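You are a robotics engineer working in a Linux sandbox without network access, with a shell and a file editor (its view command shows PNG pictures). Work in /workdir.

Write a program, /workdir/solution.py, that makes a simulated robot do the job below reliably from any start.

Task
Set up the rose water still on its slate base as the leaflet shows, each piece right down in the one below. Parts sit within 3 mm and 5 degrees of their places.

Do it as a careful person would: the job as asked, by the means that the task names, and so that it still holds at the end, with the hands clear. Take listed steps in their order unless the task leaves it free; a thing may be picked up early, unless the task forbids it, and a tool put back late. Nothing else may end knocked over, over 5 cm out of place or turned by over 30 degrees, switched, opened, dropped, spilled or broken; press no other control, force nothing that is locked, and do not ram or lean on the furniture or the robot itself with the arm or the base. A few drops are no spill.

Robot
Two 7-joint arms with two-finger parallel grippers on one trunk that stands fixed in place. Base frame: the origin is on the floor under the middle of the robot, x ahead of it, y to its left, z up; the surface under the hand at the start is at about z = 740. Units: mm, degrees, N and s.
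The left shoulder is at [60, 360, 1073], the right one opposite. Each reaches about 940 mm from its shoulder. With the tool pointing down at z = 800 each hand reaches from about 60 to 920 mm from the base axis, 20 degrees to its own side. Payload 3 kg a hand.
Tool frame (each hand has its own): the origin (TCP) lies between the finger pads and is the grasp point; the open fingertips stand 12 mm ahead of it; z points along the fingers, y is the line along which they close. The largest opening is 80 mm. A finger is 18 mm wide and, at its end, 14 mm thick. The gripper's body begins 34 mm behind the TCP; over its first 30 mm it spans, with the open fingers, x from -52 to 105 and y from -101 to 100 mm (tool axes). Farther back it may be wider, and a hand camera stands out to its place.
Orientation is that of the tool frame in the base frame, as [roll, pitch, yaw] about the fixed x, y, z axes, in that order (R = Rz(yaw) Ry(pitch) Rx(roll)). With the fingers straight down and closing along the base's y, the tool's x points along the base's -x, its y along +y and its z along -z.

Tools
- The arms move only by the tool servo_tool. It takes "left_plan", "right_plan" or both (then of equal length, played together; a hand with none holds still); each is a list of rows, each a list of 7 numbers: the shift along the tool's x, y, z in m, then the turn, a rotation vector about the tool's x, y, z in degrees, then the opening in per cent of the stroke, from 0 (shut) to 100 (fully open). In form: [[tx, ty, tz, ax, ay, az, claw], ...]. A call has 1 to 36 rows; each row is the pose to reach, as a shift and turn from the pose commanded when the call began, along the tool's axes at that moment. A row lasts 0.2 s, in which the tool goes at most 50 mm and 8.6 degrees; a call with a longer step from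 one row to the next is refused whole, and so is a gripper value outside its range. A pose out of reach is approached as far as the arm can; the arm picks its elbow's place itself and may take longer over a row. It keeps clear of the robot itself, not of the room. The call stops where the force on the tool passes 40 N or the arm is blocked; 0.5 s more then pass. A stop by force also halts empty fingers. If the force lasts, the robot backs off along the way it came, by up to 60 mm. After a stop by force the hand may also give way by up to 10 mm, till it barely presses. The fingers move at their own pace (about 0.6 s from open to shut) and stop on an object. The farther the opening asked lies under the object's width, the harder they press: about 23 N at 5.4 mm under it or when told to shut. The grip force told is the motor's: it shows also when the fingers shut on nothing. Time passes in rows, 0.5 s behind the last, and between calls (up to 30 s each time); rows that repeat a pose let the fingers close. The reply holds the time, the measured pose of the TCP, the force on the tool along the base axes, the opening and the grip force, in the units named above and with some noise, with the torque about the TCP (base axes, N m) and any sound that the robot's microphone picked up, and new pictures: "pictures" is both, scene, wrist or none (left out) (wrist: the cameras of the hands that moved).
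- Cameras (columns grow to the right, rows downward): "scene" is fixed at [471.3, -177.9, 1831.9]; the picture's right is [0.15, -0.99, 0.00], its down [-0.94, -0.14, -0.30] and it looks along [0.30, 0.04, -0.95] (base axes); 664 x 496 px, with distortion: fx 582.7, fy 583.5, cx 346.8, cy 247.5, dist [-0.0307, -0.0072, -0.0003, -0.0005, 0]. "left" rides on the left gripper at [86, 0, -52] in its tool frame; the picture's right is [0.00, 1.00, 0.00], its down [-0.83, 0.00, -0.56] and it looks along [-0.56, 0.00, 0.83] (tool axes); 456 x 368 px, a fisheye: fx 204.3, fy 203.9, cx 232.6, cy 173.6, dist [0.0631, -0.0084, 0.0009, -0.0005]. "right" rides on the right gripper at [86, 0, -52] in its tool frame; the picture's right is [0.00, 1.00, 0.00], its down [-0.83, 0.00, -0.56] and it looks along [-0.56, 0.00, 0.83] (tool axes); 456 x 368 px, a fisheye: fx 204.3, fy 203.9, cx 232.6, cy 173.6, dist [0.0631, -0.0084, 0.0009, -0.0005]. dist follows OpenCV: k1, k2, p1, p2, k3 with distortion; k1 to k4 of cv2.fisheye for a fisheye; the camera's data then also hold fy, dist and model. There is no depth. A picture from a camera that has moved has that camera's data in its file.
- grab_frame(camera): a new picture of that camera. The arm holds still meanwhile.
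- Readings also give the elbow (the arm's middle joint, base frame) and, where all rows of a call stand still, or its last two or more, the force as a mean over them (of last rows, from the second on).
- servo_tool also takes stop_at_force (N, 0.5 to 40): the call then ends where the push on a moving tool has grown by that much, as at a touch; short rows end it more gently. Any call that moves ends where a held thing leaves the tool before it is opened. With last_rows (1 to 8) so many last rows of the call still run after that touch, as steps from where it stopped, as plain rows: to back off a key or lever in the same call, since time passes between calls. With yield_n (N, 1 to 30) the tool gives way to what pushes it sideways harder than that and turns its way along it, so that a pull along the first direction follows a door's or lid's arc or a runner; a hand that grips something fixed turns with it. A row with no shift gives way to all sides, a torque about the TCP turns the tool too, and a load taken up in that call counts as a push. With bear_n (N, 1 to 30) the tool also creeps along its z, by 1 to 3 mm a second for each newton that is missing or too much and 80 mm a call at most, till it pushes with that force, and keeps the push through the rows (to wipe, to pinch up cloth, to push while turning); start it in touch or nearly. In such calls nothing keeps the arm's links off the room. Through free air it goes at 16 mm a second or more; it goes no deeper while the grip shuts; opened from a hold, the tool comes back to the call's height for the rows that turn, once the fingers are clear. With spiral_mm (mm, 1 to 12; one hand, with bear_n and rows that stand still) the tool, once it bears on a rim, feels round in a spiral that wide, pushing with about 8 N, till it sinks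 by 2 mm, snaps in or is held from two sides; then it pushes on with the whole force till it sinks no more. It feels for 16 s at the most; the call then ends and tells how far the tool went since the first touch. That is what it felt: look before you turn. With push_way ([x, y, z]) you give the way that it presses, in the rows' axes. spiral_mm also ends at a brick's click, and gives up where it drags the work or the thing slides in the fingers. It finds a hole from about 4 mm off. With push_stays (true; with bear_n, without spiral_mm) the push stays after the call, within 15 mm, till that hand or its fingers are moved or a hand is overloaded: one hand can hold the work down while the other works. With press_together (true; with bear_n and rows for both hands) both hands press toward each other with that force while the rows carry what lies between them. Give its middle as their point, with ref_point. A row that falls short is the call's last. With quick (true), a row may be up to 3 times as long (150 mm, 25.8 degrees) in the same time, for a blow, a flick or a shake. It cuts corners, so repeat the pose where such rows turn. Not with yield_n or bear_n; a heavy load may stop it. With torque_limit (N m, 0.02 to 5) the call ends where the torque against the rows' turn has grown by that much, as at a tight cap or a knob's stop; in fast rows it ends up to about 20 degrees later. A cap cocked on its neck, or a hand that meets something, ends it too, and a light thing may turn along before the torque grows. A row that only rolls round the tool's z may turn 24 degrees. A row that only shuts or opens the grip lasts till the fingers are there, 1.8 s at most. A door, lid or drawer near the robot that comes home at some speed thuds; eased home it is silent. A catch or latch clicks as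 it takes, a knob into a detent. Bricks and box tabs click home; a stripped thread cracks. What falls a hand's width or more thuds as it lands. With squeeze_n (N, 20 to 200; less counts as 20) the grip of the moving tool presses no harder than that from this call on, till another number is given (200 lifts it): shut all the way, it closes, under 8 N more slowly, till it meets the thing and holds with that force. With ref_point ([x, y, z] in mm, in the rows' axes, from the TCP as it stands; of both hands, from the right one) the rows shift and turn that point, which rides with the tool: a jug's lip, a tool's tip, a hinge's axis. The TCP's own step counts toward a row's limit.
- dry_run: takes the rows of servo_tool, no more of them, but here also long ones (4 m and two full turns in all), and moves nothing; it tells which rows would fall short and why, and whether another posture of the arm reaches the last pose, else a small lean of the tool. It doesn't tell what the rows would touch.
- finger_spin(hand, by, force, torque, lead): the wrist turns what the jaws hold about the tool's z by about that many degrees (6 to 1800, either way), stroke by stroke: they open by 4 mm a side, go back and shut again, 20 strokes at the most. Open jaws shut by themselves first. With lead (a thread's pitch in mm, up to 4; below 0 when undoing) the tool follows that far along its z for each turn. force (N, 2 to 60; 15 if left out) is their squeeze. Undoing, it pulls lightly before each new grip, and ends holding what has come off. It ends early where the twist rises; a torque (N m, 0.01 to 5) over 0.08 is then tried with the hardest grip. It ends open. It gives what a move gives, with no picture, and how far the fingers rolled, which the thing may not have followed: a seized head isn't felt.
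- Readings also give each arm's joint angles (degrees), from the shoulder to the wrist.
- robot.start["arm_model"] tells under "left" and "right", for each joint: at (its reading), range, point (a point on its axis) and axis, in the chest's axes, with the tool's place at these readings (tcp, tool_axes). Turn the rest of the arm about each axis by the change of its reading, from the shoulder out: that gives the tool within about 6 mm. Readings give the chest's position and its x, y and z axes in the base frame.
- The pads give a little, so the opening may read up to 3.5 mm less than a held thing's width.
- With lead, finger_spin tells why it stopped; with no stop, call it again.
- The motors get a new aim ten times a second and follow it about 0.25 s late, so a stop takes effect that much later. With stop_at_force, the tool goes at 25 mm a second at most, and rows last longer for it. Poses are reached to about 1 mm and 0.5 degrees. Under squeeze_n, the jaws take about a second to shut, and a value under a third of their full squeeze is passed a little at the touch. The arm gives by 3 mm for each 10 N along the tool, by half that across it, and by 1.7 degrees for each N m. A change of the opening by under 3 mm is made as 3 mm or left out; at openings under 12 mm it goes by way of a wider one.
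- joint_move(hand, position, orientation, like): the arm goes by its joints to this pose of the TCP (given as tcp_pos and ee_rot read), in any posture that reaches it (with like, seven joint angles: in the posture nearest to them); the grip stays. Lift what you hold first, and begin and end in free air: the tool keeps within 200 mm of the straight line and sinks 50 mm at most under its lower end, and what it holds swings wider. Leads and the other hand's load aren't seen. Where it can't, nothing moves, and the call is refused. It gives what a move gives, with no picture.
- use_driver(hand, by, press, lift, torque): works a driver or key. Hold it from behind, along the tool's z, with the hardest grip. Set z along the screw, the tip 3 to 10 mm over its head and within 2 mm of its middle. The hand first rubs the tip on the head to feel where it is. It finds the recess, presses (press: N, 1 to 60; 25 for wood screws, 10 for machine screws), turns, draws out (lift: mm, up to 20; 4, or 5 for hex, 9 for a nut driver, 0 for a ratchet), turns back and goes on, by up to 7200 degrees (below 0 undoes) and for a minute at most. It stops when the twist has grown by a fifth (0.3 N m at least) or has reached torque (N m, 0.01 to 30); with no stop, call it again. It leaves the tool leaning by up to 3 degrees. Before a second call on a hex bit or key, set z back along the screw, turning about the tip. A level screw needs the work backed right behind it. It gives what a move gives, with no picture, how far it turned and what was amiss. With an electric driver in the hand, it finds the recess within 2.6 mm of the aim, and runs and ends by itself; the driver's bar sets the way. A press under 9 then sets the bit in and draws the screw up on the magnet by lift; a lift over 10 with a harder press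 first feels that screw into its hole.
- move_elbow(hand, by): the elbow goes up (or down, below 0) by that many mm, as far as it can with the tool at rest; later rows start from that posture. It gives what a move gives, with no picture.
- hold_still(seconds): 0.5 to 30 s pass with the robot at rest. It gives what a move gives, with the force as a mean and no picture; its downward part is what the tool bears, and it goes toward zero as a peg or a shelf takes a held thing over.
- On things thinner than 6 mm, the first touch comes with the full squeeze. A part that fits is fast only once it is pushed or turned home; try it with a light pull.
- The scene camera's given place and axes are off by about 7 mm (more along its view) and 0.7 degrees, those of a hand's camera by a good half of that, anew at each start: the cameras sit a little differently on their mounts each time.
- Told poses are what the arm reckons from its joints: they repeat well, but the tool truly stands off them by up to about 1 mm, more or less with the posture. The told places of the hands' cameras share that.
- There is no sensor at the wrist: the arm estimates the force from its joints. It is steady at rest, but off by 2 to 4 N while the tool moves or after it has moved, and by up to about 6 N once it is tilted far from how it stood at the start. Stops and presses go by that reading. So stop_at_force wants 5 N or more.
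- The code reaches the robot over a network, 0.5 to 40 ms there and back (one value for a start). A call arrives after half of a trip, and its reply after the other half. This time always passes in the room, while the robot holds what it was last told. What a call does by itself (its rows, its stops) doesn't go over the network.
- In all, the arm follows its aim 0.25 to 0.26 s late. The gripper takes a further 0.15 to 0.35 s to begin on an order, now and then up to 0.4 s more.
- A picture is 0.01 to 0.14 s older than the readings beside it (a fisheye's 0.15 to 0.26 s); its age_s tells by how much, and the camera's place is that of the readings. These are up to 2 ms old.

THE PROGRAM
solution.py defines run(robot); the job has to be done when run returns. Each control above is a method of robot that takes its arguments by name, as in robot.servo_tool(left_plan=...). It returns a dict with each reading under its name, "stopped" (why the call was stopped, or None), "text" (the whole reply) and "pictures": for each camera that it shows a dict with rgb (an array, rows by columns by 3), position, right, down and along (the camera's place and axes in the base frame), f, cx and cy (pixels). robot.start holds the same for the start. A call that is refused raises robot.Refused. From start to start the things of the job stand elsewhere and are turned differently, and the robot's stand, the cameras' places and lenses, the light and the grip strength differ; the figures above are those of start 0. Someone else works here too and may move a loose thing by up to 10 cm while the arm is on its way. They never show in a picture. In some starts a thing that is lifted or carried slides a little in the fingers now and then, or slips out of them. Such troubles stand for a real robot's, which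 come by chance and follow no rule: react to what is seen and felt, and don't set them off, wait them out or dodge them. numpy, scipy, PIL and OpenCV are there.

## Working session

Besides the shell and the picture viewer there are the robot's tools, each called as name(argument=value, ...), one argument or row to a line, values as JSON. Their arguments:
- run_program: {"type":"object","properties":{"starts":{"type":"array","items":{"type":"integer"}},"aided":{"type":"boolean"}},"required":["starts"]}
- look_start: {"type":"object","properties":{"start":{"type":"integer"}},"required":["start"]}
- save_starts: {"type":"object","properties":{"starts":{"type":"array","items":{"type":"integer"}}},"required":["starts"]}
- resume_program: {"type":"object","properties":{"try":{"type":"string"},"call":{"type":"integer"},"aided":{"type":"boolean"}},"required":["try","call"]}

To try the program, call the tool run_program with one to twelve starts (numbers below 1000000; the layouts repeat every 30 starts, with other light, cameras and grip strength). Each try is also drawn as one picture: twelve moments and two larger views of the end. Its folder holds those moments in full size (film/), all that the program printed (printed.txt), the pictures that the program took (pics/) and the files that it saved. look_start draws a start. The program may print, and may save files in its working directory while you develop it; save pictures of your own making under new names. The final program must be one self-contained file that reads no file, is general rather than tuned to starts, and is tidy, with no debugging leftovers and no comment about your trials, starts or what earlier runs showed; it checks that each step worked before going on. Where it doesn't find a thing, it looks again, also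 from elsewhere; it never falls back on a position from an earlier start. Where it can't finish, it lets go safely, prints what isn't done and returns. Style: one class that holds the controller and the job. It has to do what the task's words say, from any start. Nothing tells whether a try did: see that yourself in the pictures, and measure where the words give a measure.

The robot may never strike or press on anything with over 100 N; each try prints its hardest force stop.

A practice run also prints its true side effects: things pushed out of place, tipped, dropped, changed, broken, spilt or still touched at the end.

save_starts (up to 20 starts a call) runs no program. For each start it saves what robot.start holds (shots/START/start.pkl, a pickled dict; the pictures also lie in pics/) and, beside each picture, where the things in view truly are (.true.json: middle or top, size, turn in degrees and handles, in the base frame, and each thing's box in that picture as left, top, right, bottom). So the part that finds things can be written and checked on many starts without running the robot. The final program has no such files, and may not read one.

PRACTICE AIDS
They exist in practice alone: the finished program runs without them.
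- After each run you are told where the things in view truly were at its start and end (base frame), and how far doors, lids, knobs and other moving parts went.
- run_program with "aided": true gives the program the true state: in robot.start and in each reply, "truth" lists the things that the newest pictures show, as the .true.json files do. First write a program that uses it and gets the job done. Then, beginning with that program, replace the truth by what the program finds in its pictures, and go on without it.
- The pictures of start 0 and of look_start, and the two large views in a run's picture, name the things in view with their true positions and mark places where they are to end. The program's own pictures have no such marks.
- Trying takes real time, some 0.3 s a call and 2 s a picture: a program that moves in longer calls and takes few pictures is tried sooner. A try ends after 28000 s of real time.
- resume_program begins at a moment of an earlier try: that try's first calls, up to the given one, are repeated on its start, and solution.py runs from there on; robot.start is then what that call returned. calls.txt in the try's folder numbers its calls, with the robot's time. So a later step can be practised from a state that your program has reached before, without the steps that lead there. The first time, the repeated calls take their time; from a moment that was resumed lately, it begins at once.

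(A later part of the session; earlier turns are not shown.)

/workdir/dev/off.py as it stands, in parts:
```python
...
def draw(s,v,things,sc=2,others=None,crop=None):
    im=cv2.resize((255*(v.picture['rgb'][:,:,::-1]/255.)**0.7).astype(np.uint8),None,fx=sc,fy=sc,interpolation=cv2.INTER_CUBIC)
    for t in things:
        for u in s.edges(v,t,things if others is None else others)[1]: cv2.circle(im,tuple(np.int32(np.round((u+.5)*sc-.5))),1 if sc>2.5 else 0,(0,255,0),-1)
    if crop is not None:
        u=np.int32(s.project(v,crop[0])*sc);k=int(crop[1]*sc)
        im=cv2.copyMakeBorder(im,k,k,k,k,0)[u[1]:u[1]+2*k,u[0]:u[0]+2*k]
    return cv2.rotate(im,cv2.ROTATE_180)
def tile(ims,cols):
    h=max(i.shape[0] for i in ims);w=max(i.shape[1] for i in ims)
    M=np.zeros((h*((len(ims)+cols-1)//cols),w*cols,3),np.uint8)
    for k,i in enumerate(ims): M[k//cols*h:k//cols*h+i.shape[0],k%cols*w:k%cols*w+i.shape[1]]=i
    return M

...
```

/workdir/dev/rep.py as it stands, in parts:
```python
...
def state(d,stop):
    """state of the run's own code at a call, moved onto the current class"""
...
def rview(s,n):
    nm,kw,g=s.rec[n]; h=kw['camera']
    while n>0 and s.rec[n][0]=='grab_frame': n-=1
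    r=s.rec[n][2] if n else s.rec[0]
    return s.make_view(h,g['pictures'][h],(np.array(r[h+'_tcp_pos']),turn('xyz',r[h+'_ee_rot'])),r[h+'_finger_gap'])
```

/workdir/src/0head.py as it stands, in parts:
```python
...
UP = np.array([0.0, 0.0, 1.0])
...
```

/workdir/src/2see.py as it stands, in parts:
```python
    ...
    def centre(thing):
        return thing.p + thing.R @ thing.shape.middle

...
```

```bash
cd /workdir; cat src/4move.py; sed -n 1,190p src/5job.py
```

```text
    # ---------------------------------------------------------------- moving

    def pose(self, hand):
        return np.array(self.reading[hand + '_tcp_pos'], float), turn('xyz', self.reading[hand + '_ee_rot'])

    def gap(self, hand):
        return self.reading[hand + '_finger_gap']

    def scenery(self):
        return [t for t in self.things.values() if not (self.held and t is self.held.part)]

    def hold(self, hand, part):
        """Ties the part to the tool as both stand now."""
        p, R = self.pose(hand)
        self.held = Record(hand=hand, part=part, p=(part.p - p) @ R, R=R.T @ part.R, gap=self.gap(hand))

    def servo(self, hand, poses, **options):
        """Plays one row for each pose. Returns whether they all ran."""
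        while poses:
            p0, R0 = self.pose(hand)
            turns = [Rotation.from_matrix(R0.T @ R).as_rotvec(degrees=True) for _, R in poses[:35]]
            count = next((k for k, t in enumerate(turns) if np.linalg.norm(t) > 150), len(turns))
            rows = [[*map(float, (p - p0) @ R0 / 1000), *map(float, t), self.opening[hand] / .8]
                    for (p, _), t in zip(poses[:count], turns)]
            self.reading = self.robot.servo_tool(**{hand + '_plan': rows + rows[-1:]}, **options)
            stopped, held, poses = self.reading['stopped'], self.held, poses[count:]
            if held and held.hand == hand:
                p, R = self.pose(hand)
                held.part.p, held.part.R = p + R @ held.p, R @ held.R
                if 'left the tool' in str(stopped) or self.gap(hand) < held.gap - max(4, .3 * held.gap):
                    self.held = None
                    raise Setback(f'the {held.part.name} slipped out of the fingers')
            if stopped:
                return False
        return True

    @staticmethod
    def spaced(poses, step):
        """Rows along the poses, at most a step apart."""
        p, R = (np.array(v) for v in zip(*poses))
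        turns = Rotation.from_matrix(R)
        effort = np.maximum(np.linalg.norm(np.diff(p, axis=0), axis=1) / step,
                            np.degrees((turns[:-1].inv() * turns[1:]).magnitude()) / min(7, step / 2))
        marks = np.r_[0, np.cumsum(effort + 1e-6)]
        stops = np.linspace(0, marks[-1], int(marks[-1]) + 2)[1:]
        return list(zip(np.c_[tuple(np.interp(stops, marks, axis) for axis in p.T)],
                        Slerp(marks, turns)(stops).as_matrix()))

    def shift(self, hand, by, step, **options):
        """Moves the tool in a straight line without turning it. Returns whether it got there."""
        p, R = self.pose(hand)
        return self.servo(hand, self.spaced([(p, R), (p + by, R)], step), **options)

    def travel(self, hand, goal):
        """Goes to the goal, or to the lowest clear place above it. Returns False if there is no way."""
        start, carrying = self.pose(hand), self.held and self.held.hand == hand
        load = self.load_points(self.held.part, start) if carrying else None
        gap = self.gap(hand) if carrying else max(self.gap(hand), self.opening[hand])
        poses = self.route(hand, start, goal, self.scenery(), gap, load)
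        if poses is None:
            return False
        step = 24 if carrying else 40
        rows = self.spaced([start, poses[0]], step)
        rows = rows + rows[-1:] if poses[0][0][2] > start[0][2] + 2 else []
        if not self.servo(hand, rows + self.spaced(poses if rows else [start] + poses[1:], step)):
            raise Setback(f'the {hand} arm met something on its way')
        arrived = np.linalg.norm(self.pose(hand)[0] - poses[-1][0]) < 6
        if arrived and not carrying:
            self.straighten(hand)
        return arrived

    def straighten(self, hand):
        """Brings the elbow back over the arm's line where it has wandered; the tool stays in place."""
        joints, (p, R) = self.reading[hand + '_joint angles'], self.pose(hand)
        if abs(joints[2]) > 15 + self.posture(hand, p, R).sideways:
            way = p - HAND_LENGTH * R[:, 2] - self.shoulder[hand]
            like = [np.degrees(np.arctan2(way[1], way[0])), joints[1], 0, joints[3], 0, *joints[5:]]
            try:
                self.reading = self.robot.joint_move(hand=hand, position=p.tolist(), like=list(map(float, like)),
                                                     orientation=self.reading[hand + '_ee_rot'])
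            except self.robot.Refused:
                self.reading = self.robot.move_elbow(hand=hand, by=60)

    def go(self, hand, goal):
        if not self.travel(hand, goal):
            raise Setback(f'the {hand} hand found no way')

    def set_jaws(self, hand, opening, **options):
        self.opening[hand] = min(opening, 80.0)
        self.servo(hand, [self.pose(hand)], **options)

    def facing(self, hand, p, yaw=0.0):
        """An upright tool pose at p, with the yaw counted from the arm's direction."""
        way = np.array(p) - self.shoulder[hand]
        return np.array(p, float), tool_axes(np.degrees(np.arctan2(way[1], way[0])) + yaw)

    def park(self, hand):
        goal = self.facing(hand, PARK[hand])
        p, R = self.pose(hand)
        if np.linalg.norm(p - goal[0]) > 10 and not self.travel(hand, goal):
            p, R = self.pose(hand)
            self.shift(hand, UP * max(0, 1050 - p[2]) + (self.shoulder[hand] - p) * (.1, .1, 0), 20, stop_at_force=15)
            self.go(hand, goal)

    def use(self, hand):
        """Clears the other arm out of the way."""
        self.park(OTHER_HAND[hand])

    def look(self, hand):
        picture = self.robot.grab_frame(camera=hand)['pictures'][hand]
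        return self.make_view(hand, picture, self.pose(hand), self.gap(hand))

    # ---------------------------------------------------------------- taking stock

    def survey(self, height=1000):
        """Pictures of the whole table, by each hand from its own side."""
        views = []
        for hand, side in HANDS.items():
            self.use(hand)
            self.opening[hand] = 80.0
            for x, y in SURVEY:
                if self.travel(hand, (np.array([x, side * y, height], float), tool_axes(0))):
                    views.append(self.look(hand))
        return views

    def calibrate(self, hand, views):
        """Measures how the hand's camera sits, from three sides of the slate. Returns the new views."""
        self.use(hand)
        slate, near = self.things['slate'], []
        way = (slate.p - self.shoulder[hand]) * (1, 1, 0)
        p = self.shoulder[hand] + unit(way) * min(np.linalg.norm(way), 770)
        for yaw in (-75, 0, 75):
            if self.travel(hand, self.facing(hand, (*p[:2], TABLE + 160), yaw * HANDS[hand])):
                near.append(self.look(hand))
        views = near + self.best_views([v for v in views if v.hand == hand], slate, 2)
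        self.fit(views, [slate], [], TURNED, (12, 12, 8, 8, 5), mount=self.mount[hand])
        self.things = self.with_slate(slate.p, slate.R)
        self.fit(views, [self.things[n] for n in ('slate', *RINGS)], [], TURNED, (4, 3, 3, 2, 2),
                 mount=self.mount[hand])
        if self.things['slate'].match < .55:
            raise Setback('the slate was not where it had been seen')
        return near

    def find(self, views, layer, name, stances=None, least=GOOD_MATCH):
        """Enters the thing's best place among the known things, if it is a good one."""
        self.things.pop(name, None)
        for thing in self.search(views, layer, name, list(self.things.values()), stances):
            if thing.match > least:
                self.things[name] = thing
        return self.things.get(name)

    def find_fixtures(self, views):
        """Finds the slate and the leaflets, and with the slate's help calibrates the cameras."""
        layer = self.colour_layers(views)
        self.things, self.table_end = {}, self.find_table_end(layer)
        if not self.find(views, layer, 'slate', least=.15):
            raise Setback('the slate was not found')
        for k, leaflet in enumerate(self.search(views, layer, 'leaflet', [], keep=4)):
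            if k == 0 or (leaflet.match > .5 and abs(leaflet.p[1] - self.things['leaflet'].p[1]) > 450):
                self.things.setdefault('leaflet' if k == 0 else 'other leaflet', leaflet)
        views = views + [view for hand in ('right', 'left') for view in self.calibrate(hand, views)]
        for leaflet in (t for t in self.things.values() if t.name == 'leaflet'):
            self.settle(self.best_views(views, leaflet), leaflet, [], 9)
        return views

    def still_there(self, views, name, least=SURE_MATCH):
        """Tells whether a known thing shows where it stood."""
        if name not in self.things:
            return False
        trial = self.copy(self.things[name])
        self.settle(self.best_views(views, trial), trial, [t for t in self.things.values() if t.name != name], 4)
        self.note('there', trial, self.things[name])
        return trial.match > least

    def check_still(self, views, layer):
        """Follows the slate if it was moved, and strikes off the seated parts that are gone."""
        before = self.things['slate']
        if not self.still_there(views, 'slate'):
            stances = [(TABLE, turn('z', a) @ before.R) for a in range(-80, 81, 5)]
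            for slate in self.search(views, layer, 'slate', [], stances):
                if slate.match > GOOD_MATCH:
                    swing = slate.R @ before.R.T
                    for thing in [self.things[name] for name in (*RINGS, *self.seated)]:
                        thing.p, thing.R = slate.p + swing @ (thing.p - before.p), swing @ thing.R
                    self.things['slate'] = slate
        for stack in STACKS:
            for name in (name for name in reversed(stack) if name in self.seated):
                if self.still_there(views, name, least_match(name)):
                    break
                self.seated.remove(name)

    def find_at_seat(self, views, name):
        """Looks for a part that stands in its seat, or askew on it."""
        if not all(seat in RINGS or seat in self.seated for seat in seats_of(name)):
            return False
        target, others = self.seat_pose(name, self.things), [t for t in self.things.values() if t.name != name]
        trials = [self.thing(name, target.p + share * PARTS[name].depth * UP, target.R) for share in (0, .5, 1)]
        for trial in trials:
            self.fit(self.best_views(views, trial, 4), [trial], others, LOOSE, (5, 4, 3, 2, 2))
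        part = max(trials, key=lambda t: t.match)
        self.note('atseat', part, target)
        if part.match > SURE_MATCH:
            self.things[name] = target if self.agree(part, target, 3, 3) else part
        return part.match > SURE_MATCH

    def find_block(self, views, layer):
        cooler = self.things.get('coil cooler')
        if not cooler or abs(cooler.p[2] - TABLE - COOLER_IN_BLOCK) > 1:
            return self.find(views, layer, 'cooler block')
        trials = [self.thing('cooler block', (*cooler.p[:2], TABLE), turn('z', a)) for a in range(0, 90, 10)]
        for trial in trials:
            self.fit(self.best_views(views, trial), [trial], [cooler], (1, 1, 0, 0, 0, 10))
        self.things['cooler block'] = max(trials, key=lambda t: t.match)
        return self.things['cooler block']

    def find_loose_things(self, views, layer):
        """Finds all that is neither seated nor still where it stood."""
        lost = {name: self.things.get(name) for name in FINDING_ORDER
                if name not in self.seated and not self.still_there(views, name)}
        self.things = {name: thing for name, thing in self.things.items() if name not in lost}
        for name, before in lost.items():
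            if name == 'cooler block':
                found = self.find_block(views, layer)
            elif name in self.pressed_home and self.find_at_seat(views, name):
                continue
            else:
                found = self.find(views, layer, name, least=.2 if name == 'rose' else GOOD_MATCH)
            if found and name == 'pipe':
                self.things['pipe rest'] = self.thing('pipe rest', found.p - PIPE_IN_REST * UP, found.R)
            if before and not found and name not in PARTS:
                self.things[name] = before
            if found:
                self.note('found', found)

    def take_stock(self, attempt):
        """Looks over the table and finds everything on it."""
        views = self.survey(1000 - 45 * (attempt % 3))
        if not self.calibrated:
            views = self.find_fixtures(views)
            self.calibrated = True
        layer = self.colour_layers(views)
        self.check_still(views, layer)
        self.find_loose_things(views, layer)
        missing = [name for name in PARTS if name not in self.things]
        if missing:
            raise Setback('not found: ' + ', '.join(missing))

    # ---------------------------------------------------------------- handling

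    def agree(self, thing, other, distance, tilt):
        """Tells whether two poses of a thing lie within so many mm and degrees."""
        return (np.linalg.norm(self.centre(thing) - self.centre(other)) < distance
                and thing.R[:, 2] @ other.R[:, 2] > np.cos(np.radians(tilt)))

    def take(self, hand, part, tool):
        """Grips the part with the tool pose planned for it, after a look from just above."""
        grip, planned = GRIPS[part.name], self.copy(part)
        self.use(hand)
        self.opening[hand] = min(80.0, grip.width + FINGER_PLAY)
        self.go(hand, tool)
        self.settle([self.look(hand)], part, self.scenery(), 8)
        self.note('hover', part, planned)
        if part.match < GOOD_MATCH:
            part.p, part.R = planned.p, planned.R
            raise Setback(f'the {part.name} is not where it was')
        swing = part.R @ planned.R.T
        p, R = part.p + swing @ (tool[0] - planned.p), swing @ tool[1]
        above = np.r_[p[:2], self.pose(hand)[0][2]]
        rows = self.spaced([self.pose(hand), (above, R)], 8) + self.spaced([(above, R), (p, R)], 4)
        if not self.servo(hand, rows, stop_at_force=8) and np.linalg.norm(self.pose(hand)[0] - p) > 2:
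            if not self.shift(hand, p - self.pose(hand)[0], 1.5, stop_at_force=8):
                self.shift(hand, 60 * UP, 10)
                raise Setback(f'the hand met something on its way down to the {part.name}')
        self.set_jaws(hand, 0, squeeze_n=grip.squeeze)
        planned = self.copy(part)
        self.settle([self.look(hand)], part, self.scenery(), 3)
        self.note('grip', part, planned)
        if abs(self.gap(hand) - grip.width + 1) > 4:
            self.set_jaws(hand, grip.width + FINGER_PLAY + 6)
            self.shift(hand, 60 * UP, 10)
            raise Setback(f'the fingers did not close on the {part.name}')
        self.hold(hand, part)
        self.origin = self.copy(part), self.pose(hand)

    def let_go(self, hand):
        width, self.held = self.gap(hand), None
        self.set_jaws(hand, width + FINGER_PLAY + 1)
        self.shift(hand, 50 * UP, 10)

    def measure_load(self, views):
        """Measures how the part sits in the fingers now; it may have slid down or tipped in them."""
        hand, part = self.held.hand, self.held.part
        (p, R), best = self.pose(hand), None
        for tilt in (0, 7, -7, 15, -15, 25, -25):
            swing = spin(tilt * R[:, 1])
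            for drop in range(0, 22, 3):
                trial = self.thing(part.name, p + swing @ (part.p - p) - drop * UP, swing @ part.R)
                self.fit(views, [trial], [], IN_HAND, (5, 3, 2, 2), frame=(p, R))
                trial.cost = .002 * drop + .004 * abs(tilt) - trial.match
                best = cheapest([best, trial])
            if best.match > least_match(part.name) + .07:
                break
```

```bash
cd /workdir; sed -n 190,400p src/5job.py; cat dev/tail.py dev/rep.py dev/off.py dev/sm.py dev/ed.py; ls runs | tail; ls runs/014*
```

```text
                break
        self.note('load', best, part)
        if best.match > least_match(part.name):
            part.p, part.R = best.p, best.R
            self.hold(hand, part)

    def measure_seat(self, name, views):
        """Measures the piece, or for the pipe the two pieces, that the part goes into."""
        for seat in (self.things[n] for n in seats_of(name)):
            trial = self.copy(seat)
            self.settle(views, trial, [t for t in self.things.values() if t is not seat], 4)
            self.note('seat', trial, seat)
            if trial.match < least_match(seat.name):
                raise Setback(f'the {seat.name} is not where it was')
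            seat.p = trial.p

    def post_watcher(self, hand, thing):
        """Sets the hand where its camera sees the thing's flat side."""
        middle, way = self.centre(thing), self.centre(thing) - self.shoulder[hand]
        yaws = [np.degrees(np.arctan2(way[1], way[0])) - HANDS[hand] * a for a in (0, 20, 40)]
        for yaw in sorted(yaws, key=lambda a: max(.6, abs(turn('z', a)[:, 0] @ thing.R[:, 0]))):
            self.opening[hand] = 80.0
            if self.travel(hand, (middle - 290 * turn('z', yaw)[:, 0] + 50 * UP, tool_axes(yaw, 24))):
                return
        raise Setback(f'the {hand} hand found no place to watch from')

    def watch(self, hand):
        """A picture by the watching hand, lined up with the parts of the still as they were measured."""
        view, still = self.look(hand), [self.things[name] for name in PARTS if name in self.seated]
        view.mount = view.mount.copy()
        self.fit([view], still[2:], still, FIXED, (4, 3, 2, 2), mount=view.mount)
        self.note('watch %s' % (view.mount - self.mount[hand]).round(1))
        return view

    def tool_for(self, target, lift):
        """The tool pose that holds the load in line with the target, so far above it."""
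        part, (p, R) = self.held.part, self.pose(self.held.hand)
        if part.shape.round:
            swing = np.degrees(np.cross(part.R[:, 2], target.R[:, 2]))
        else:
            swing = Rotation.from_matrix(target.R @ part.R.T).as_rotvec(degrees=True)
        swing = spin(swing * (np.linalg.norm(swing) > .5))
        return target.p + lift * UP + swing @ (p - part.p), swing @ R

    def bring(self, target, lift):
        hand = self.held.hand
        goal = self.tool_for(target, lift)
        over = np.r_[goal[0][:2], max(goal[0][2], self.pose(hand)[0][2])], goal[1]
        self.servo(hand, self.spaced([self.pose(hand), over], 8) + self.spaced([over, goal], 4), stop_at_force=8)

    def press_down(self, target, force=6):
        """Lowers the load till it bears on something. Returns how far it then stands above the target."""
        part = self.held.part
        self.shift(self.held.hand, target.p - 6 * UP - part.p, 1, stop_at_force=force)
        return part.p[2] - target.p[2]

    def insert(self, hand, part, tool):
        """Carries the held part to its seat and sets it right down in it."""
        name, depth, side_views = part.name, PARTS[part.name].depth, []
        for side in (1, -1):
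            if self.travel(hand, (tool[0] + side * 62 * tool[1][:, 1] * (1, 1, 0) + (depth + 30) * UP, tool[1])):
                side_views.append(self.look(hand))
        self.go(hand, (tool[0] + (depth + 24) * UP, tool[1]))
        if name == 'pipe':
            self.post_watcher(OTHER_HAND[hand], part)
        for nudge in NUDGES:
            views = [self.look(hand)]
            if name == 'pipe':
                self.measure_seat(name, side_views + views)
                self.measure_load(views + [self.watch(OTHER_HAND[hand])])
            else:
                self.measure_load(views)
                self.measure_seat(name, side_views + views)
            target = self.seat_pose(name, self.things)
            target.p[:2] += nudge
            self.bring(target, depth + 5)
            short = self.press_down(target)
            self.note('press', part, target)
            if 1.5 < short and abs(short - depth) > 2:
                short = self.press_down(target, 10)
                self.note('press2', part, target)
            if short < -4:
                raise Setback(f'the {name} met no seat')
            if short < min(3.5, depth / 2):
                self.pressed_home.append(name)
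                return
            self.shift(hand, max(8, depth + 14 - short) * UP, 4)
        raise Setback(f'the {name} did not go into its seat')

    def sits_right(self, part, hand):
        """Tells whether a part that was let go stands upright where it was pressed home."""
        views = [self.look(hand)] + ([self.watch(OTHER_HAND[hand])] if part.name == 'pipe' else [])
        target, trial = self.seat_pose(part.name, self.things), self.copy(part)
        self.fit(views, [trial], [t for t in self.scenery() if t is not part], LOOSE, (6, 4, 3, 2, 2))
        self.note('placed', trial, target)
        ray = unit(self.centre(target) - views[-1].p)
        trial.p -= ray * np.clip((self.centre(trial) - self.centre(target)) @ ray, -4, 4)
        part.p, part.R = np.r_[part.p[:2], target.p[2]], target.R
        doubt = 1 + .5 * (self.pressed_home.count(part.name) - 1)
        return trial.match > least_match(part.name) and self.agree(trial, target, 3.5 * doubt, 4.5 * doubt)

    def transfer(self, plan):
        """Takes a part and puts it in its seat or, if the plan has a target, on the table there."""
        hand, part = plan.hand, plan.part
        self.note('plan', part, plan)
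        self.take(hand, part, plan.take)
        self.shift(hand, 16 * UP, 4)
        if plan.target:
            self.go(hand, (plan.put[0] + 30 * UP, plan.put[1]))
            self.set_down(plan.target)
            return
        self.insert(hand, part, plan.put)
        self.let_go(hand)
        if not self.sits_right(part, hand):
            del self.things[part.name]
            raise Setback(f'the {part.name} does not sit right')
        self.seated.add(part.name)

    def set_down(self, place):
        """Stands the held part at a place close below it."""
        hand, part = self.held.hand, self.held.part
        if part.shape.round:
            self.measure_load([self.look(hand)])
        self.bring(place, 16)
        if self.press_down(place) > 3:
            self.press_down(place, 10)
        self.let_go(hand)
        part.p[2], part.R = place.p[2], place.R

    def shift_slate(self, plan):
        """Draws the slate a little nearer by its large ring."""
        hand = plan.hand
        self.take(hand, self.things['large ring'], plan.take)
        self.held, start = None, self.pose(hand)
        goal = start[0] + plan.put[0] - plan.take[0], plan.put[1]
        self.servo(hand, self.spaced([start, goal], 3), stop_at_force=25)
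        self.let_go(hand)
        self.things = self.with_slate(plan.target.p, plan.target.R)
        self.settle([self.look(hand)], self.things['slate'], [], 8)
        self.things = self.with_slate(self.things['slate'].p, self.things['slate'].R)

    # ---------------------------------------------------------------- the job

    def remaining(self):
        return [name for name in PARTS if name not in self.seated]

    def build(self):
        if not self.seated and not self.slate_shifted:
            plan = self.plan_slate_shift()
            if plan:
                self.slate_shifted = True
                self.shift_slate(plan)
        for name in self.remaining()[1:]:
            plan = self.plan_part(name)
            if plan and plan.target:
                self.transfer(plan)
        for name in self.remaining():
            for _ in range(4):
                plan = self.plan_next(name)
                if plan is None:
                    raise Setback(f'no way was found to move the {name}')
                self.transfer(plan)
                if name in self.seated:
                    break
            else:
                raise Setback(f'the {name} could not be brought to its seat')

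    def free_hands(self):
        """Puts a held part back where it came from, and opens fingers that have lost theirs."""
        if self.held:
            place, (p, R) = self.origin
            if self.held.part.name == 'pipe':
                self.use(self.held.hand)
            self.go(self.held.hand, (p + 40 * UP, R))
            self.set_down(place)
        for hand in HANDS:
            if self.opening[hand] == 0:
                self.shift(hand, 30 * UP, 10)
                self.opening[hand] = 80.0

    def run(self):
        for attempt in range(5):
            try:
                self.free_hands()
                self.take_stock(attempt)
                self.build()
                break
            except (Setback, self.robot.Refused) as setback:
                print(f'Setback: {setback}.')
                self.note(str(setback))
        try:
            self.free_hands()
            for hand in HANDS:
                self.park(hand)
        except (Setback, self.robot.Refused) as setback:
            print(f'Setback: {setback}.')
        print('remaining', self.remaining())

    def note(self, *a):
        pass
import pickle as _pk, time as _tm
_TN={'tea light':'tea light','stove sleeve':'stove sleeve','boiler':'copper boiler','petal column':'petal column','onion head':'onion head','bottle':'rose water bottle','coil cooler':'coil cooler','pipe':'swan neck pipe'}
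class _Rec:
    def __init__(s,robot):
        s._r=robot; s.start=robot.start; s.Refused=robot.Refused; s.f=open('rec.pkl','wb'); s.log=open('log.txt','w'); _pk.dump(dict(robot.start),s.f); s.n=0; s.pics=0
    def __getattr__(s,name):
        def call(**kw):
            r=getattr(s._r,name)(**kw); s.n+=1; s.pics+=name=='grab_frame'
            _pk.dump((name,kw,dict(r)),s.f); s.f.flush()
            if r.get('stopped') and 'as much as was asked' not in r['stopped']: print('   call',s.n,str(r['stopped'])[:150],file=s.log,flush=True)
            return r
        return call
class _Dbg(StillBuilder):
    def note(s,tag,a=None,b=None):
        if a is None: print('%3d/%2d %4.0fs !! %s'%(s.robot.n,s.robot.pics,s.reading['time_s'],tag),file=s.robot.log,flush=True); return
        if tag=='plan' and not hasattr(s,'_w'): s._w=1; _pk.dump(({k:(t.name,t.p,t.R) for k,t in s.things.items()},s.table_end),open('world.pkl','wb'))
        r=s.robot; f=lambda v:'['+' '.join('%.1f'%x for x in v)+']'
        if tag=='plan':
            R=b.take[1]; line='%s %s lean %.0f cost %.1f yaw %.0f->%.0f %s'%(f(a.p),b.hand,np.degrees(np.arccos(min(1,-R[2,2])))*(1 if R[2,0]<0 else -1),b.cost,s.posture(b.hand,*b.take).yaw,s.posture(b.hand,*b.put).yaw,f(b.target.p) if b.target else '')
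        elif b is None: line='%s m%.2f axis %s'%(f(a.p),a.match,f(a.R[:,2]*57.3))
        else:
            d=Rotation.from_matrix(a.R@b.R.T).as_rotvec(degrees=True) if not a.shape.round else np.degrees(np.cross(b.R[:,2],a.R[:,2]))
            line='d%s r%s m%.2f n%d'%(f(a.p-b.p),f(d),a.match,getattr(a,'seen',0))
            if tag in('placed','grip'): line+=' at'+f(a.p)
            if tag=='grip': line+=' gap %.1f %.1f F %.0f %.0f'%(s.gap('left'),s.gap('right'),s.reading['left_gripper_force'],s.reading['right_gripper_force'])
            if tag.startswith('press') and not s.reading['stopped']: line+=' NOSTOP'
        print('%3d/%2d %4.0fs %-6s %-6s %s'%(r.n,r.pics,s.reading['time_s'],a.name[:6],tag,line),file=r.log,flush=True)
def run(robot):
    t=_tm.process_time(); r=_Rec(robot); b=_Dbg(r)
    try: b.run()
    finally: print('cpu %.0f'%(_tm.process_time()-t),{h:m.round(2).tolist() for h,m in b.mount.items()},file=r.log,flush=True)
from off import *
class Stop(Exception): pass
def load(d):
    f=open(d+'/rec.pkl','rb'); out=[]
    while True:
        try: out.append(pickle.load(f))
        except EOFError: return out
class Rep:
    class Refused(Exception): pass
    def __init__(s,d,stop=10**9):
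        s.rec=load(d); s.start=s.rec[0]; s.n=0; s.stop=stop
    def __getattr__(s,name):
        def call(**kw):
            if s.n>=s.stop or s.n+1>=len(s.rec): raise Stop()
            s.n+=1; nm,k,r=s.rec[s.n]
            if nm!=name: print('diverged at',s.n,nm,name); raise Stop()
            return r
        return call
def state(d,stop):
    """state of the run's own code at a call, moved onto the current class"""
    ns={}; code=open(d+'/solution.py').read(); exec(code[:code.index('import pickle as _pk')],ns)
    r=Rep(d,stop); b=ns['StillBuilder'](r)
    try: b.run()
    except Stop: pass
    s=new()
    for k in ('mount','table_end','seated','reading','opening','shoulder'): setattr(s,k,getattr(b,k))
    s.things={k:s.thing(t.name,t.p,t.R) for k,t in b.things.items()}
    s.held=b.held
    if s.held: s.held.part=s.things[s.held.part.name]
    s.rec=r.rec
    return s
def rview(s,n):
    nm,kw,g=s.rec[n]; h=kw['camera']
    while n>0 and s.rec[n][0]=='grab_frame': n-=1
    r=s.rec[n][2] if n else s.rec[0]
    return s.make_view(h,g['pictures'][h],(np.array(r[h+'_tcp_pos']),turn('xyz',r[h+'_ee_rot'])),r[h+'_finger_gap'])
import sys,pickle,json,time,glob
import numpy as np, cv2
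from scipy.spatial.transform import Rotation as Rot
np.set_printoptions(precision=2,suppress=True,linewidth=170)
src=''.join(open(f).read() for f in sorted(glob.glob('/workdir/src/[0-8]*.py')))
exec(src)
L=json.load(open('/workdir/layouts.json'))
TN={'tea light':'tea light','stove sleeve':'stove sleeve','boiler':'copper boiler','petal column':'petal column','onion head':'onion head','bottle':'rose water bottle','coil cooler':'coil cooler','pipe':'swan neck pipe','slate':'slate base','cooler block':'cooler block','leaflet':'leaflet','glass dome':'glass dome','rose':'rose head','pipe rest':'pipe rest'}
def new():
    return StillBuilder(Record(start=pickle.load(open('/workdir/shots/0/start.pkl','rb'))))
def lv(s,f,h=None):
    d=pickle.load(open(f,'rb')); r=d['read']; h=h or ('right' if 'right' in f.split('/')[-1] else 'left')
    v=s.make_view(h,d['pic'],(np.array(r[h+'_tcp_pos']),Rot.from_euler('xyz',r[h+'_ee_rot'],degrees=True).as_matrix()),r[h+'_finger_gap']); v.truth=d['truth']; return v
def draw(s,v,things,sc=2,others=None,crop=None):
    im=cv2.resize((255*(v.picture['rgb'][:,:,::-1]/255.)**0.7).astype(np.uint8),None,fx=sc,fy=sc,interpolation=cv2.INTER_CUBIC)
    for t in things:
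        for u in s.edges(v,t,things if others is None else others)[1]: cv2.circle(im,tuple(np.int32(np.round((u+.5)*sc-.5))),1 if sc>2.5 else 0,(0,255,0),-1)
    if crop is not None:
        u=np.int32(s.project(v,crop[0])*sc);k=int(crop[1]*sc)
        im=cv2.copyMakeBorder(im,k,k,k,k,0)[u[1]:u[1]+2*k,u[0]:u[0]+2*k]
    return cv2.rotate(im,cv2.ROTATE_180)
def tile(ims,cols):
    h=max(i.shape[0] for i in ims);w=max(i.shape[1] for i in ims)
    M=np.zeros((h*((len(ims)+cols-1)//cols),w*cols,3),np.uint8)
    for k,i in enumerate(ims): M[k//cols*h:k//cols*h+i.shape[0],k%cols*w:k%cols*w+i.shape[1]]=i
    return M

def world(s,k):
    T=L[str(k)];W={}
    for n,tn in TN.items():
        t=T.get(tn)
        if t is None: continue
        R=turn('z',t['yaw']);p=np.array([*t['centre'][:2],t['foot_top_z'][0]],float)
        if n=='leaflet': p-=96*R[:,1]
        if n=='rose': p[2]=740
        W[n]=s.thing(n,p,np.eye(3) if s.shapes[n].round else R)
    for n,o in RINGS.items(): W[n]=s.thing(n,W['slate'].p+W['slate'].R@o)
    W['pipe rest']=s.thing('pipe rest',W['pipe'].p-[0,0,12],W['pipe'].R)
    sh=T['plate block']['centre'][1]-400 if 'plate block' in T else T['name plate']['centre'][1]-400 if 'name plate' in T else 200
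    W.setdefault('glass dome',s.thing('glass dome',[800,455+sh,740]));W.setdefault('rose',s.thing('rose',[650,505+sh,740]))
    s.table_end=max(-680,-775+sh)
    return W
def lean(R): return np.degrees(np.arccos(min(1,-R[2,2])))*(1 if R[2,0]<0 else -1)
# brief summary of run logs: sm.py prefix [starts]
import sys,glob,re,numpy as np
for d in sorted(glob.glob('/workdir/runs/%s_start*'%sys.argv[1]),key=lambda d:int(d.split('start')[1])):
    st=d.split('start')[1]
    if len(sys.argv)>2 and st not in sys.argv[2:]: continue
    print('==',st)
    for l in open(d+'/log.txt'):
        l=l.rstrip(); m=re.match(r' *\d+/ *\d+ +\d+s (.{6}) (\w+) +d\[(.*?)\] r\[(.*?)\] m(\S+)',l)
        show='!!' in l and 'watch' not in l or 'call' in l
        if m:
            tag=m[2]; D=np.array(m[3].split(),float); R=np.array(m[4].split(),float); q=float(m[5])
            show=(q<.45 and 'stove' not in m[1] and tag!='there') or q<.3 and tag!='there'
            if tag=='load': show|=np.linalg.norm(D)>2.5 or np.linalg.norm(R)>2
            if tag=='press': show|=abs(D[2])>1.8 or 'NOSTOP' in l
            if tag in('press2','atseat'): show=True
            if tag in('hover','grip','seat','placed'): show|=np.linalg.norm(D)>3.5 or np.linalg.norm(R)>3
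        m=re.search(r'plan .* cost (\S+) yaw \S+ (.*)',l)
        if m: show=float(m[1])>6 or bool(m[2].strip())
        if show: print(l[:150])
def sub(f,a,b):
    f='/workdir/'+f; s=open(f).read(); assert s.count(a)==1,(f,a,s.count(a)); open(f,'w').write(s.replace(a,b))
def cut(f,a,b,new):
    """replace from marker a up to (not including) marker b"""
    f='/workdir/'+f; s=open(f).read(); assert s.count(a)==1,(f,a,s.count(a)); i=s.index(a); j=s.index(b,i+1) if b else len(s); open(f,'w').write(s[:i]+new+s[j:])
H,I,S,P,M,J=['src/%s.py'%n for n in ('0head','1init','2see','3plan','4move','5job')]
012_start9
013_start2
014_start0
014_start1
014_start2
014_start3
014_start4
014_start5
014_start6
014_start9
runs/014_start0:
calls.txt
film
film.png
log.txt
pics
printed.txt
rec.pkl
solution.py
world.pkl

runs/014_start1:
calls.txt
film
film.png
log.txt
pics
printed.txt
rec.pkl
solution.py
world.pkl

runs/014_start2:
calls.txt
film
film.png
log.txt
pics
printed.txt
rec.pkl
solution.py
world.pkl

runs/014_start3:
calls.txt
film
film.png
log.txt
pics
printed.txt
rec.pkl
solution.py
world.pkl

runs/014_start4:
calls.txt
film
film.png
log.txt
pics
printed.txt
rec.pkl
solution.py
world.pkl

runs/014_start5:
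calls.txt
film
film.png
log.txt
pics
printed.txt
rec.pkl
solution.py
world.pkl

runs/014_start6:
calls.txt
film
film.png
log.txt
pics
printed.txt
rec.pkl
solution.py
world.pkl

runs/014_start9:
calls.txt
film
film.png
log.txt
pics
printed.txt
rec.pkl
solution.py
world.pkl
```

```bash
cd /workdir; sed -n '/petal  placed/,$p' runs/014_start0/log.txt | tail -75; cat runs/014_start0/printed.txt
```

```text
156/48  359s petal  placed d[0.8 0.3 -0.9] r[-0.2 -0.5 0.0] m0.75 n293 at[881.9 -30.8 874.1]
156/48  359s onion  plan   [844.2 281.3 740.0] left lean -42 cost 10.6 yaw -182->-204 
160/49  378s onion  hover  d[-2.4 -1.0 0.0] r[0.0 -0.0 0.0] m0.81 n163
163/50  384s onion  grip   d[0.4 0.7 0.0] r[0.0 -0.0 0.0] m0.81 n87 at[842.1 281.1 740.0] gap 16.8 73.7 F 23 0
170/53  395s onion  load   d[0.1 0.0 0.6] r[-0.1 -0.2 -0.0] m0.60 n85
170/53  395s petal  seat   d[-0.2 1.0 -0.0] r[0.0 0.0 -0.0] m0.50 n248
172/53  401s onion  press  d[0.4 0.3 0.7] r[0.0 -0.0 0.0] m0.81 n87
175/54  405s onion  placed d[0.9 0.4 3.4] r[1.0 -0.5 0.0] m0.63 n150 at[882.1 -29.1 924.4]
175/54  405s bottle plan   [614.5 -402.6 740.0] right lean 0 cost 0.1 yaw -36->-36 
179/55  416s bottle hover  d[-0.7 1.1 0.0] r[-0.0 0.0 -0.0] m0.66 n192
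182/56  424s bottle grip   d[0.0 0.1 0.0] r[-0.0 0.0 0.0] m0.71 n135 at[613.9 -401.3 740.0] gap 31.6 53.8 F 0 23
187/58  432s bottle load   d[0.1 0.0 0.1] r[-0.0 -0.0 0.0] m0.74 n136
187/58  432s large  seat   d[2.1 -3.3 -0.0] r[-0.0 0.0 0.0] m0.74 n199
189/58  439s bottle press  d[0.7 0.6 0.3] r[0.2 0.2 -0.0] m0.71 n135
192/59  442s bottle placed d[0.6 -0.3 0.9] r[-0.6 -0.6 0.0] m0.72 n192 at[761.3 -27.2 756.9]
192/59  442s coil c plan   [719.6 -177.9 740.0] right lean -0 cost 0.0 yaw -12->-12 
194/60  444s coil c hover  d[-0.0 1.2 -0.0] r[0.0 -0.0 0.0] m0.69 n247
197/61  450s coil c grip   d[0.6 0.8 0.0] r[-0.0 0.0 0.0] m0.60 n219 at[720.2 -175.8 740.0] gap 31.6 53.4 F 0 23
202/63  456s coil c load   d[0.4 -0.8 0.2] r[-0.4 -0.4 -0.0] m0.66 n217
202/63  456s bottle seat   d[0.3 -0.4 0.0] r[-0.0 -0.0 0.0] m0.77 n285
204/63  463s coil c press  d[0.8 0.5 0.4] r[0.4 -0.4 0.0] m0.60 n219
207/64  466s coil c placed d[1.1 -1.9 -0.2] r[-0.7 -0.8 0.0] m0.75 n247 at[762.8 -28.7 824.5]
207/64  466s pipe   plan   [780.6 -367.9 752.0] right lean 17 cost 3.9 yaw 87->-0 
209/65  470s pipe   hover  d[-0.8 -0.7 0.0] r[0.0 -0.0 -0.7] m0.82 n174
212/66  476s pipe   grip   d[-0.5 -8.5 -0.0] r[0.0 -0.0 0.5] m0.68 n88 at[779.3 -377.1 752.0] gap 31.6 6.6 F 0 23
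218/68  487s onion  seat   d[-1.8 -0.9 0.0] r[-0.0 0.0 0.0] m0.54 n314
218/68  487s coil c seat   d[-1.8 -0.5 -0.0] r[0.0 0.0 -0.0] m0.65 n348
219/69  487s !! watch [-0.2 -0.4 -0.5  0.1 -0.   0.2]
219/69  487s pipe   load   d[-0.1 0.0 -2.2] r[-0.1 0.0 0.1] m0.59 n337
221/69  493s pipe   press  d[0.8 0.2 10.8] r[0.1 -0.3 0.1] m0.68 n88
222/69  496s pipe   press2 d[0.8 0.5 10.7] r[0.1 -0.3 0.1] m0.68 n88
224/70  497s onion  seat   d[0.1 0.1 0.0] r[-0.0 0.0 0.0] m0.59 n308
224/70  497s coil c seat   d[0.0 -0.0 0.0] r[0.0 0.0 0.0] m0.72 n310
225/71  497s !! watch [-0.5 -0.5 -1.2  0.  -0.   0.3]
225/71  497s pipe   load   d[-0.0 0.3 -0.4] r[0.1 -0.6 -0.2] m0.62 n341
227/71  502s pipe   press  d[0.3 -0.8 10.3] r[-0.2 -0.3 0.2] m0.68 n88
228/71  505s pipe   press2 d[0.4 -0.3 10.3] r[-0.1 -0.4 0.3] m0.68 n88
230/72  506s onion  seat   d[0.5 0.2 0.0] r[-0.0 0.0 0.0] m0.54 n306
230/72  506s coil c seat   d[0.0 0.0 0.0] r[0.0 0.0 0.0] m0.69 n312
231/73  506s !! watch [-0.3 -0.6 -1.3  0.  -0.   0.2]
231/73  506s pipe   load   d[0.3 -0.1 -0.2] r[-0.0 -0.3 0.0] m0.62 n341
233/73  511s pipe   press  d[0.5 0.4 10.0] r[-0.2 -0.5 0.2] m0.68 n88
234/73  514s pipe   press2 d[-0.0 0.1 9.9] r[-0.2 -0.4 0.1] m0.68 n88
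236/74  516s onion  seat   d[-0.1 0.0 0.0] r[-0.0 0.0 0.0] m0.58 n307
236/74  516s coil c seat   d[-0.0 -0.0 0.0] r[0.0 0.0 0.0] m0.72 n311
237/75  516s !! watch [-0.3 -0.3 -1.1  0.  -0.1  0.3]
237/75  516s pipe   load   d[0.7 0.1 -0.1] r[0.1 -0.6 -0.1] m0.63 n341
239/75  521s pipe   press  d[1.4 0.3 10.5] r[-0.2 -0.0 0.0] m0.68 n88
240/75  523s pipe   press2 d[0.6 0.2 10.2] r[-0.2 -0.1 0.0] m0.68 n88
242/76  525s onion  seat   d[-0.1 -0.0 0.0] r[-0.0 0.0 0.0] m0.56 n306
242/76  525s coil c seat   d[-0.0 0.0 -0.0] r[0.0 0.0 0.0] m0.73 n312
243/77  525s !! watch [-0.4 -0.3 -0.8  0.  -0.   0.3]
243/77  525s pipe   load   d[0.6 0.0 0.1] r[0.0 -0.5 -0.1] m0.63 n341
245/77  530s pipe   press  d[1.1 0.5 10.5] r[-0.2 -0.6 -0.1] m0.68 n88
246/77  533s pipe   press2 d[0.8 0.6 10.4] r[-0.2 -0.6 -0.1] m0.68 n88
248/78  535s onion  seat   d[0.2 0.1 0.0] r[-0.0 0.0 0.0] m0.58 n310
248/78  535s coil c seat   d[0.0 0.0 -0.0] r[0.0 0.0 0.0] m0.74 n312
249/79  535s !! watch [-0.2 -0.3 -1.   0.  -0.1  0.2]
249/79  535s pipe   load   d[0.4 -0.1 0.0] r[-0.0 -0.3 0.0] m0.63 n341
251/79  541s pipe   press  d[0.4 -0.1 6.1] r[0.2 0.1 0.0] m0.68 n88
252/79  545s pipe   press2 d[0.5 -0.5 -3.1] r[0.3 0.1 -0.0] m0.68 n88 NOSTOP
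256/81  548s !! watch [ 0.1 -1.2 -3.5 -0.  -0.  -0. ]
256/81  548s pipe   placed d[-0.4 -2.3 -1.0] r[-0.2 1.6 -1.7] m0.46 n389 at[820.2 -30.5 915.2]
cpu 69 {'left': [-2.62, -1.99, -0.16, -0.13, 0.18, -0.01], 'right': [2.93, -0.45, 0.98, -0.29, -0.46, -0.24]}
remaining []
```

View /workdir/runs/014_start0/film.png

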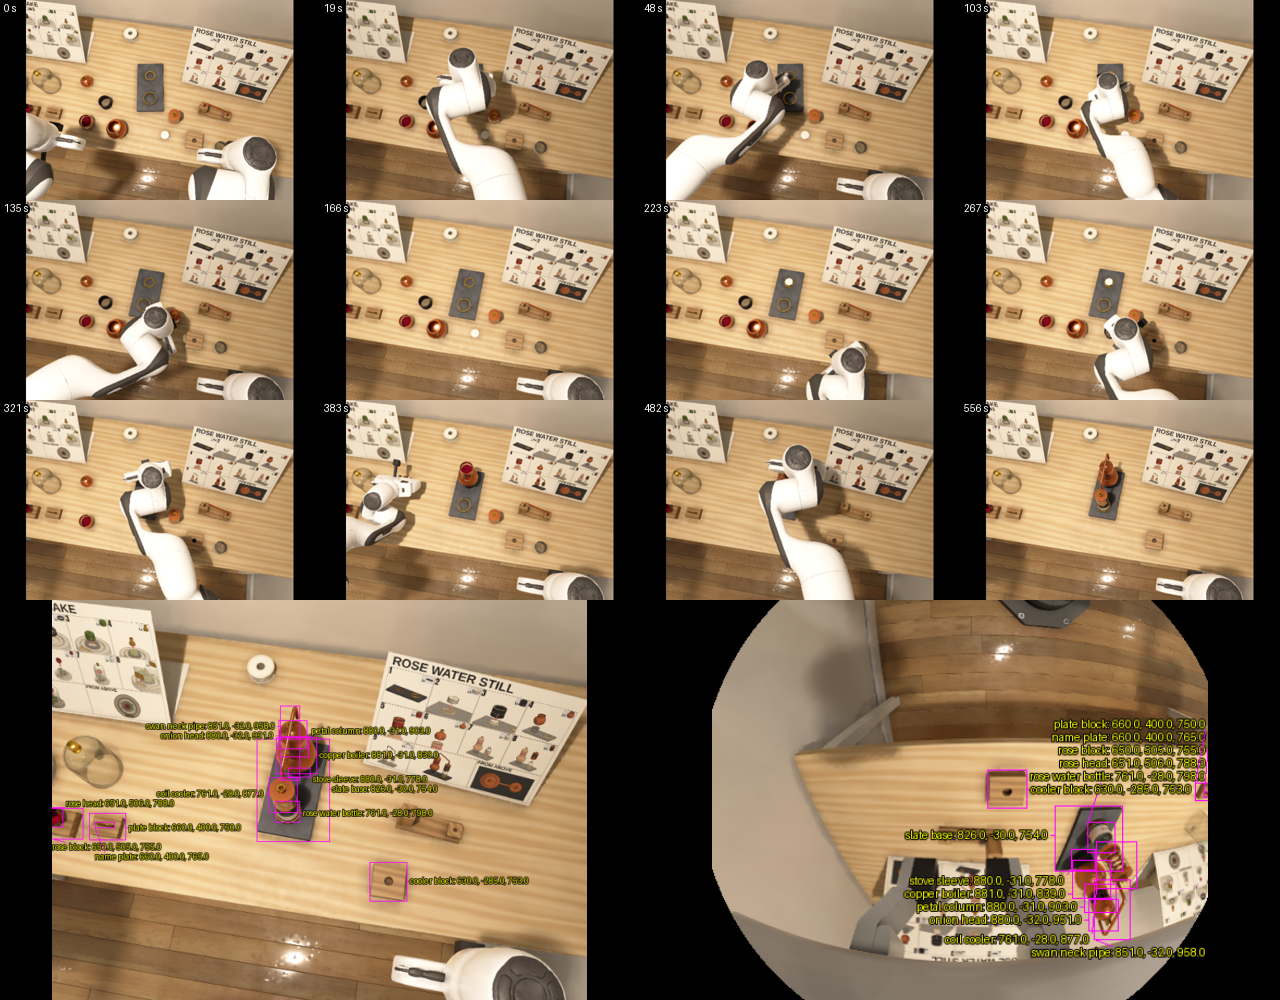

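```bash
cd /workdir; ls runs/014_start0/pics | tail -40; sed -n 205,262p runs/014_start0/calls.txt | cut -c1-200
```

```text
232_right.json
232_right.png
234_right.json
234_right.png
239_right.json
239_right.png
241_right.json
241_right.png
244_right.json
244_right.png
248_right.json
248_right.png
251_right.json
251_right.png
252_left.json
252_left.png
257_right.json
257_right.png
258_left.json
258_left.png
263_right.json
263_right.png
264_left.json
264_left.png
270_right.json
270_right.png
271_left.json
271_left.png
276_right.json
276_right.png
277_left.json
277_left.png
282_right.json
282_right.png
283_left.json
283_left.png
290_right.json
290_right.png
291_left.json
291_left.png
205 464.6 s servo_tool
206 466.5 s servo_tool
207 466.5 s grab_frame
208 470.4 s servo_tool
209 470.4 s grab_frame
210 474.8 s servo_tool
211 476.1 s servo_tool
212 476.1 s grab_frame
213 477.9 s servo_tool
214 482.2 s servo_tool
215 482.2 s grab_frame
216 483.8 s servo_tool
217 487.3 s servo_tool
218 487.3 s grab_frame
219 487.4 s grab_frame
220 489.8 s servo_tool
221 493.2 s servo_tool
222 495.6 s servo_tool
223 497.3 s servo_tool
224 497.4 s grab_frame
225 497.4 s grab_frame
226 499.2 s servo_tool
227 502.2 s servo_tool
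228 504.7 s servo_tool
229 506.4 s servo_tool
230 506.4 s grab_frame
231 506.5 s grab_frame
232 508.2 s servo_tool
233 511.4 s servo_tool
234 513.9 s servo_tool
235 515.6 s servo_tool
236 515.6 s grab_frame
237 515.7 s grab_frame
238 517.5 s servo_tool
239 521.0 s servo_tool
240 523.3 s servo_tool
241 525.0 s servo_tool
242 525.0 s grab_frame
243 525.2 s grab_frame
244 527.0 s servo_tool
245 530.4 s servo_tool
246 533.2 s servo_tool
247 534.9 s servo_tool
248 535.0 s grab_frame
249 535.1 s grab_frame
250 536.8 s servo_tool
251 541.3 s servo_tool
252 544.6 s servo_tool
253 546.4 s servo_tool
254 548.3 s servo_tool
255 548.3 s grab_frame
256 548.3 s grab_frame
257 552.1 s servo_tool
258 556.2 s servo_tool
```

```bash
cd /workdir/dev; cat > d1.py <<'E'
from rep import *
s=state('/workdir/runs/014_start0',219)
pickle.dump((s.mount,{k:(t.name,t.p,t.R) for k,t in s.things.items()}),open('/tmp/s0.pkl','wb'))
ims=[]
c=s.centre(s.things['pipe'])
for n in (219,225,249,256):
    v=rview(s,n); ims.append(draw(s,v,[],4,crop=(c-20*UP,75)))
for n in (218,224,248,255):
    v=rview(s,n); ims.append(draw(s,v,[],2,crop=(c,150)))
cv2.imwrite('/tmp/a.png',tile(ims,4))
for n in (220,221,222,226,227,228,250,251,252):
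    r=s.rec[n][2]; print(n,r['right_tcp_pos'],r['right_contact_force'],r['right_torque'],r['stopped'])
E
python3 d1.py
```

```text
220 [831.6, -28.5, 1009.3] [-2.0, -2.0, 1.5] [0.12, -0.04, 0.0] None
221 [831.5, -29.1, 1001.3] [-0.5, -1.3, -0.5] [0.06, 0.06, 0.02] stopped in row 14 (right hand): the force on the tool changed by as much as was asked; the commanded pose now lies on the row's line, as far along as the tool got
222 [831.5, -28.8, 1001.2] [-1.1, -2.3, -0.7] [0.14, -0.06, 0.02] stopped in row 9 (right hand): the force on the tool changed by as much as was asked; the commanded pose now lies on the row's line, as far along as the tool got
226 [831.8, -29.3, 1009.9] [-0.9, -0.7, -0.4] [-0.01, -0.04, 0.09] None
227 [831.9, -29.6, 1001.1] [-1.1, -1.3, 1.4] [0.02, 0.05, 0.16] stopped in row 12 (right hand): the force on the tool changed by as much as was asked; the commanded pose now lies on the row's line, as far along as the tool got
228 [831.9, -29.4, 1001.1] [0.4, -2.0, 1.1] [0.08, 0.18, 0.14] stopped in row 10 (right hand): the force on the tool changed by as much as was asked; the commanded pose now lies on the row's line, as far along as the tool got
250 [832.6, -30.4, 1009.5] [-1.3, -0.5, 1.3] [0.0, -0.01, 0.04] None
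251 [832.9, -30.1, 996.6] [0.5, -2.2, 0.9] [0.24, 0.17, 0.12] stopped in row 20 (right hand): the force on the tool changed by as much as was asked; the commanded pose now lies on the row's line, as far along as the tool got
252 [833.0, -30.6, 987.4] [1.6, -2.1, 5.2] [0.21, 0.24, 0.12] None
```

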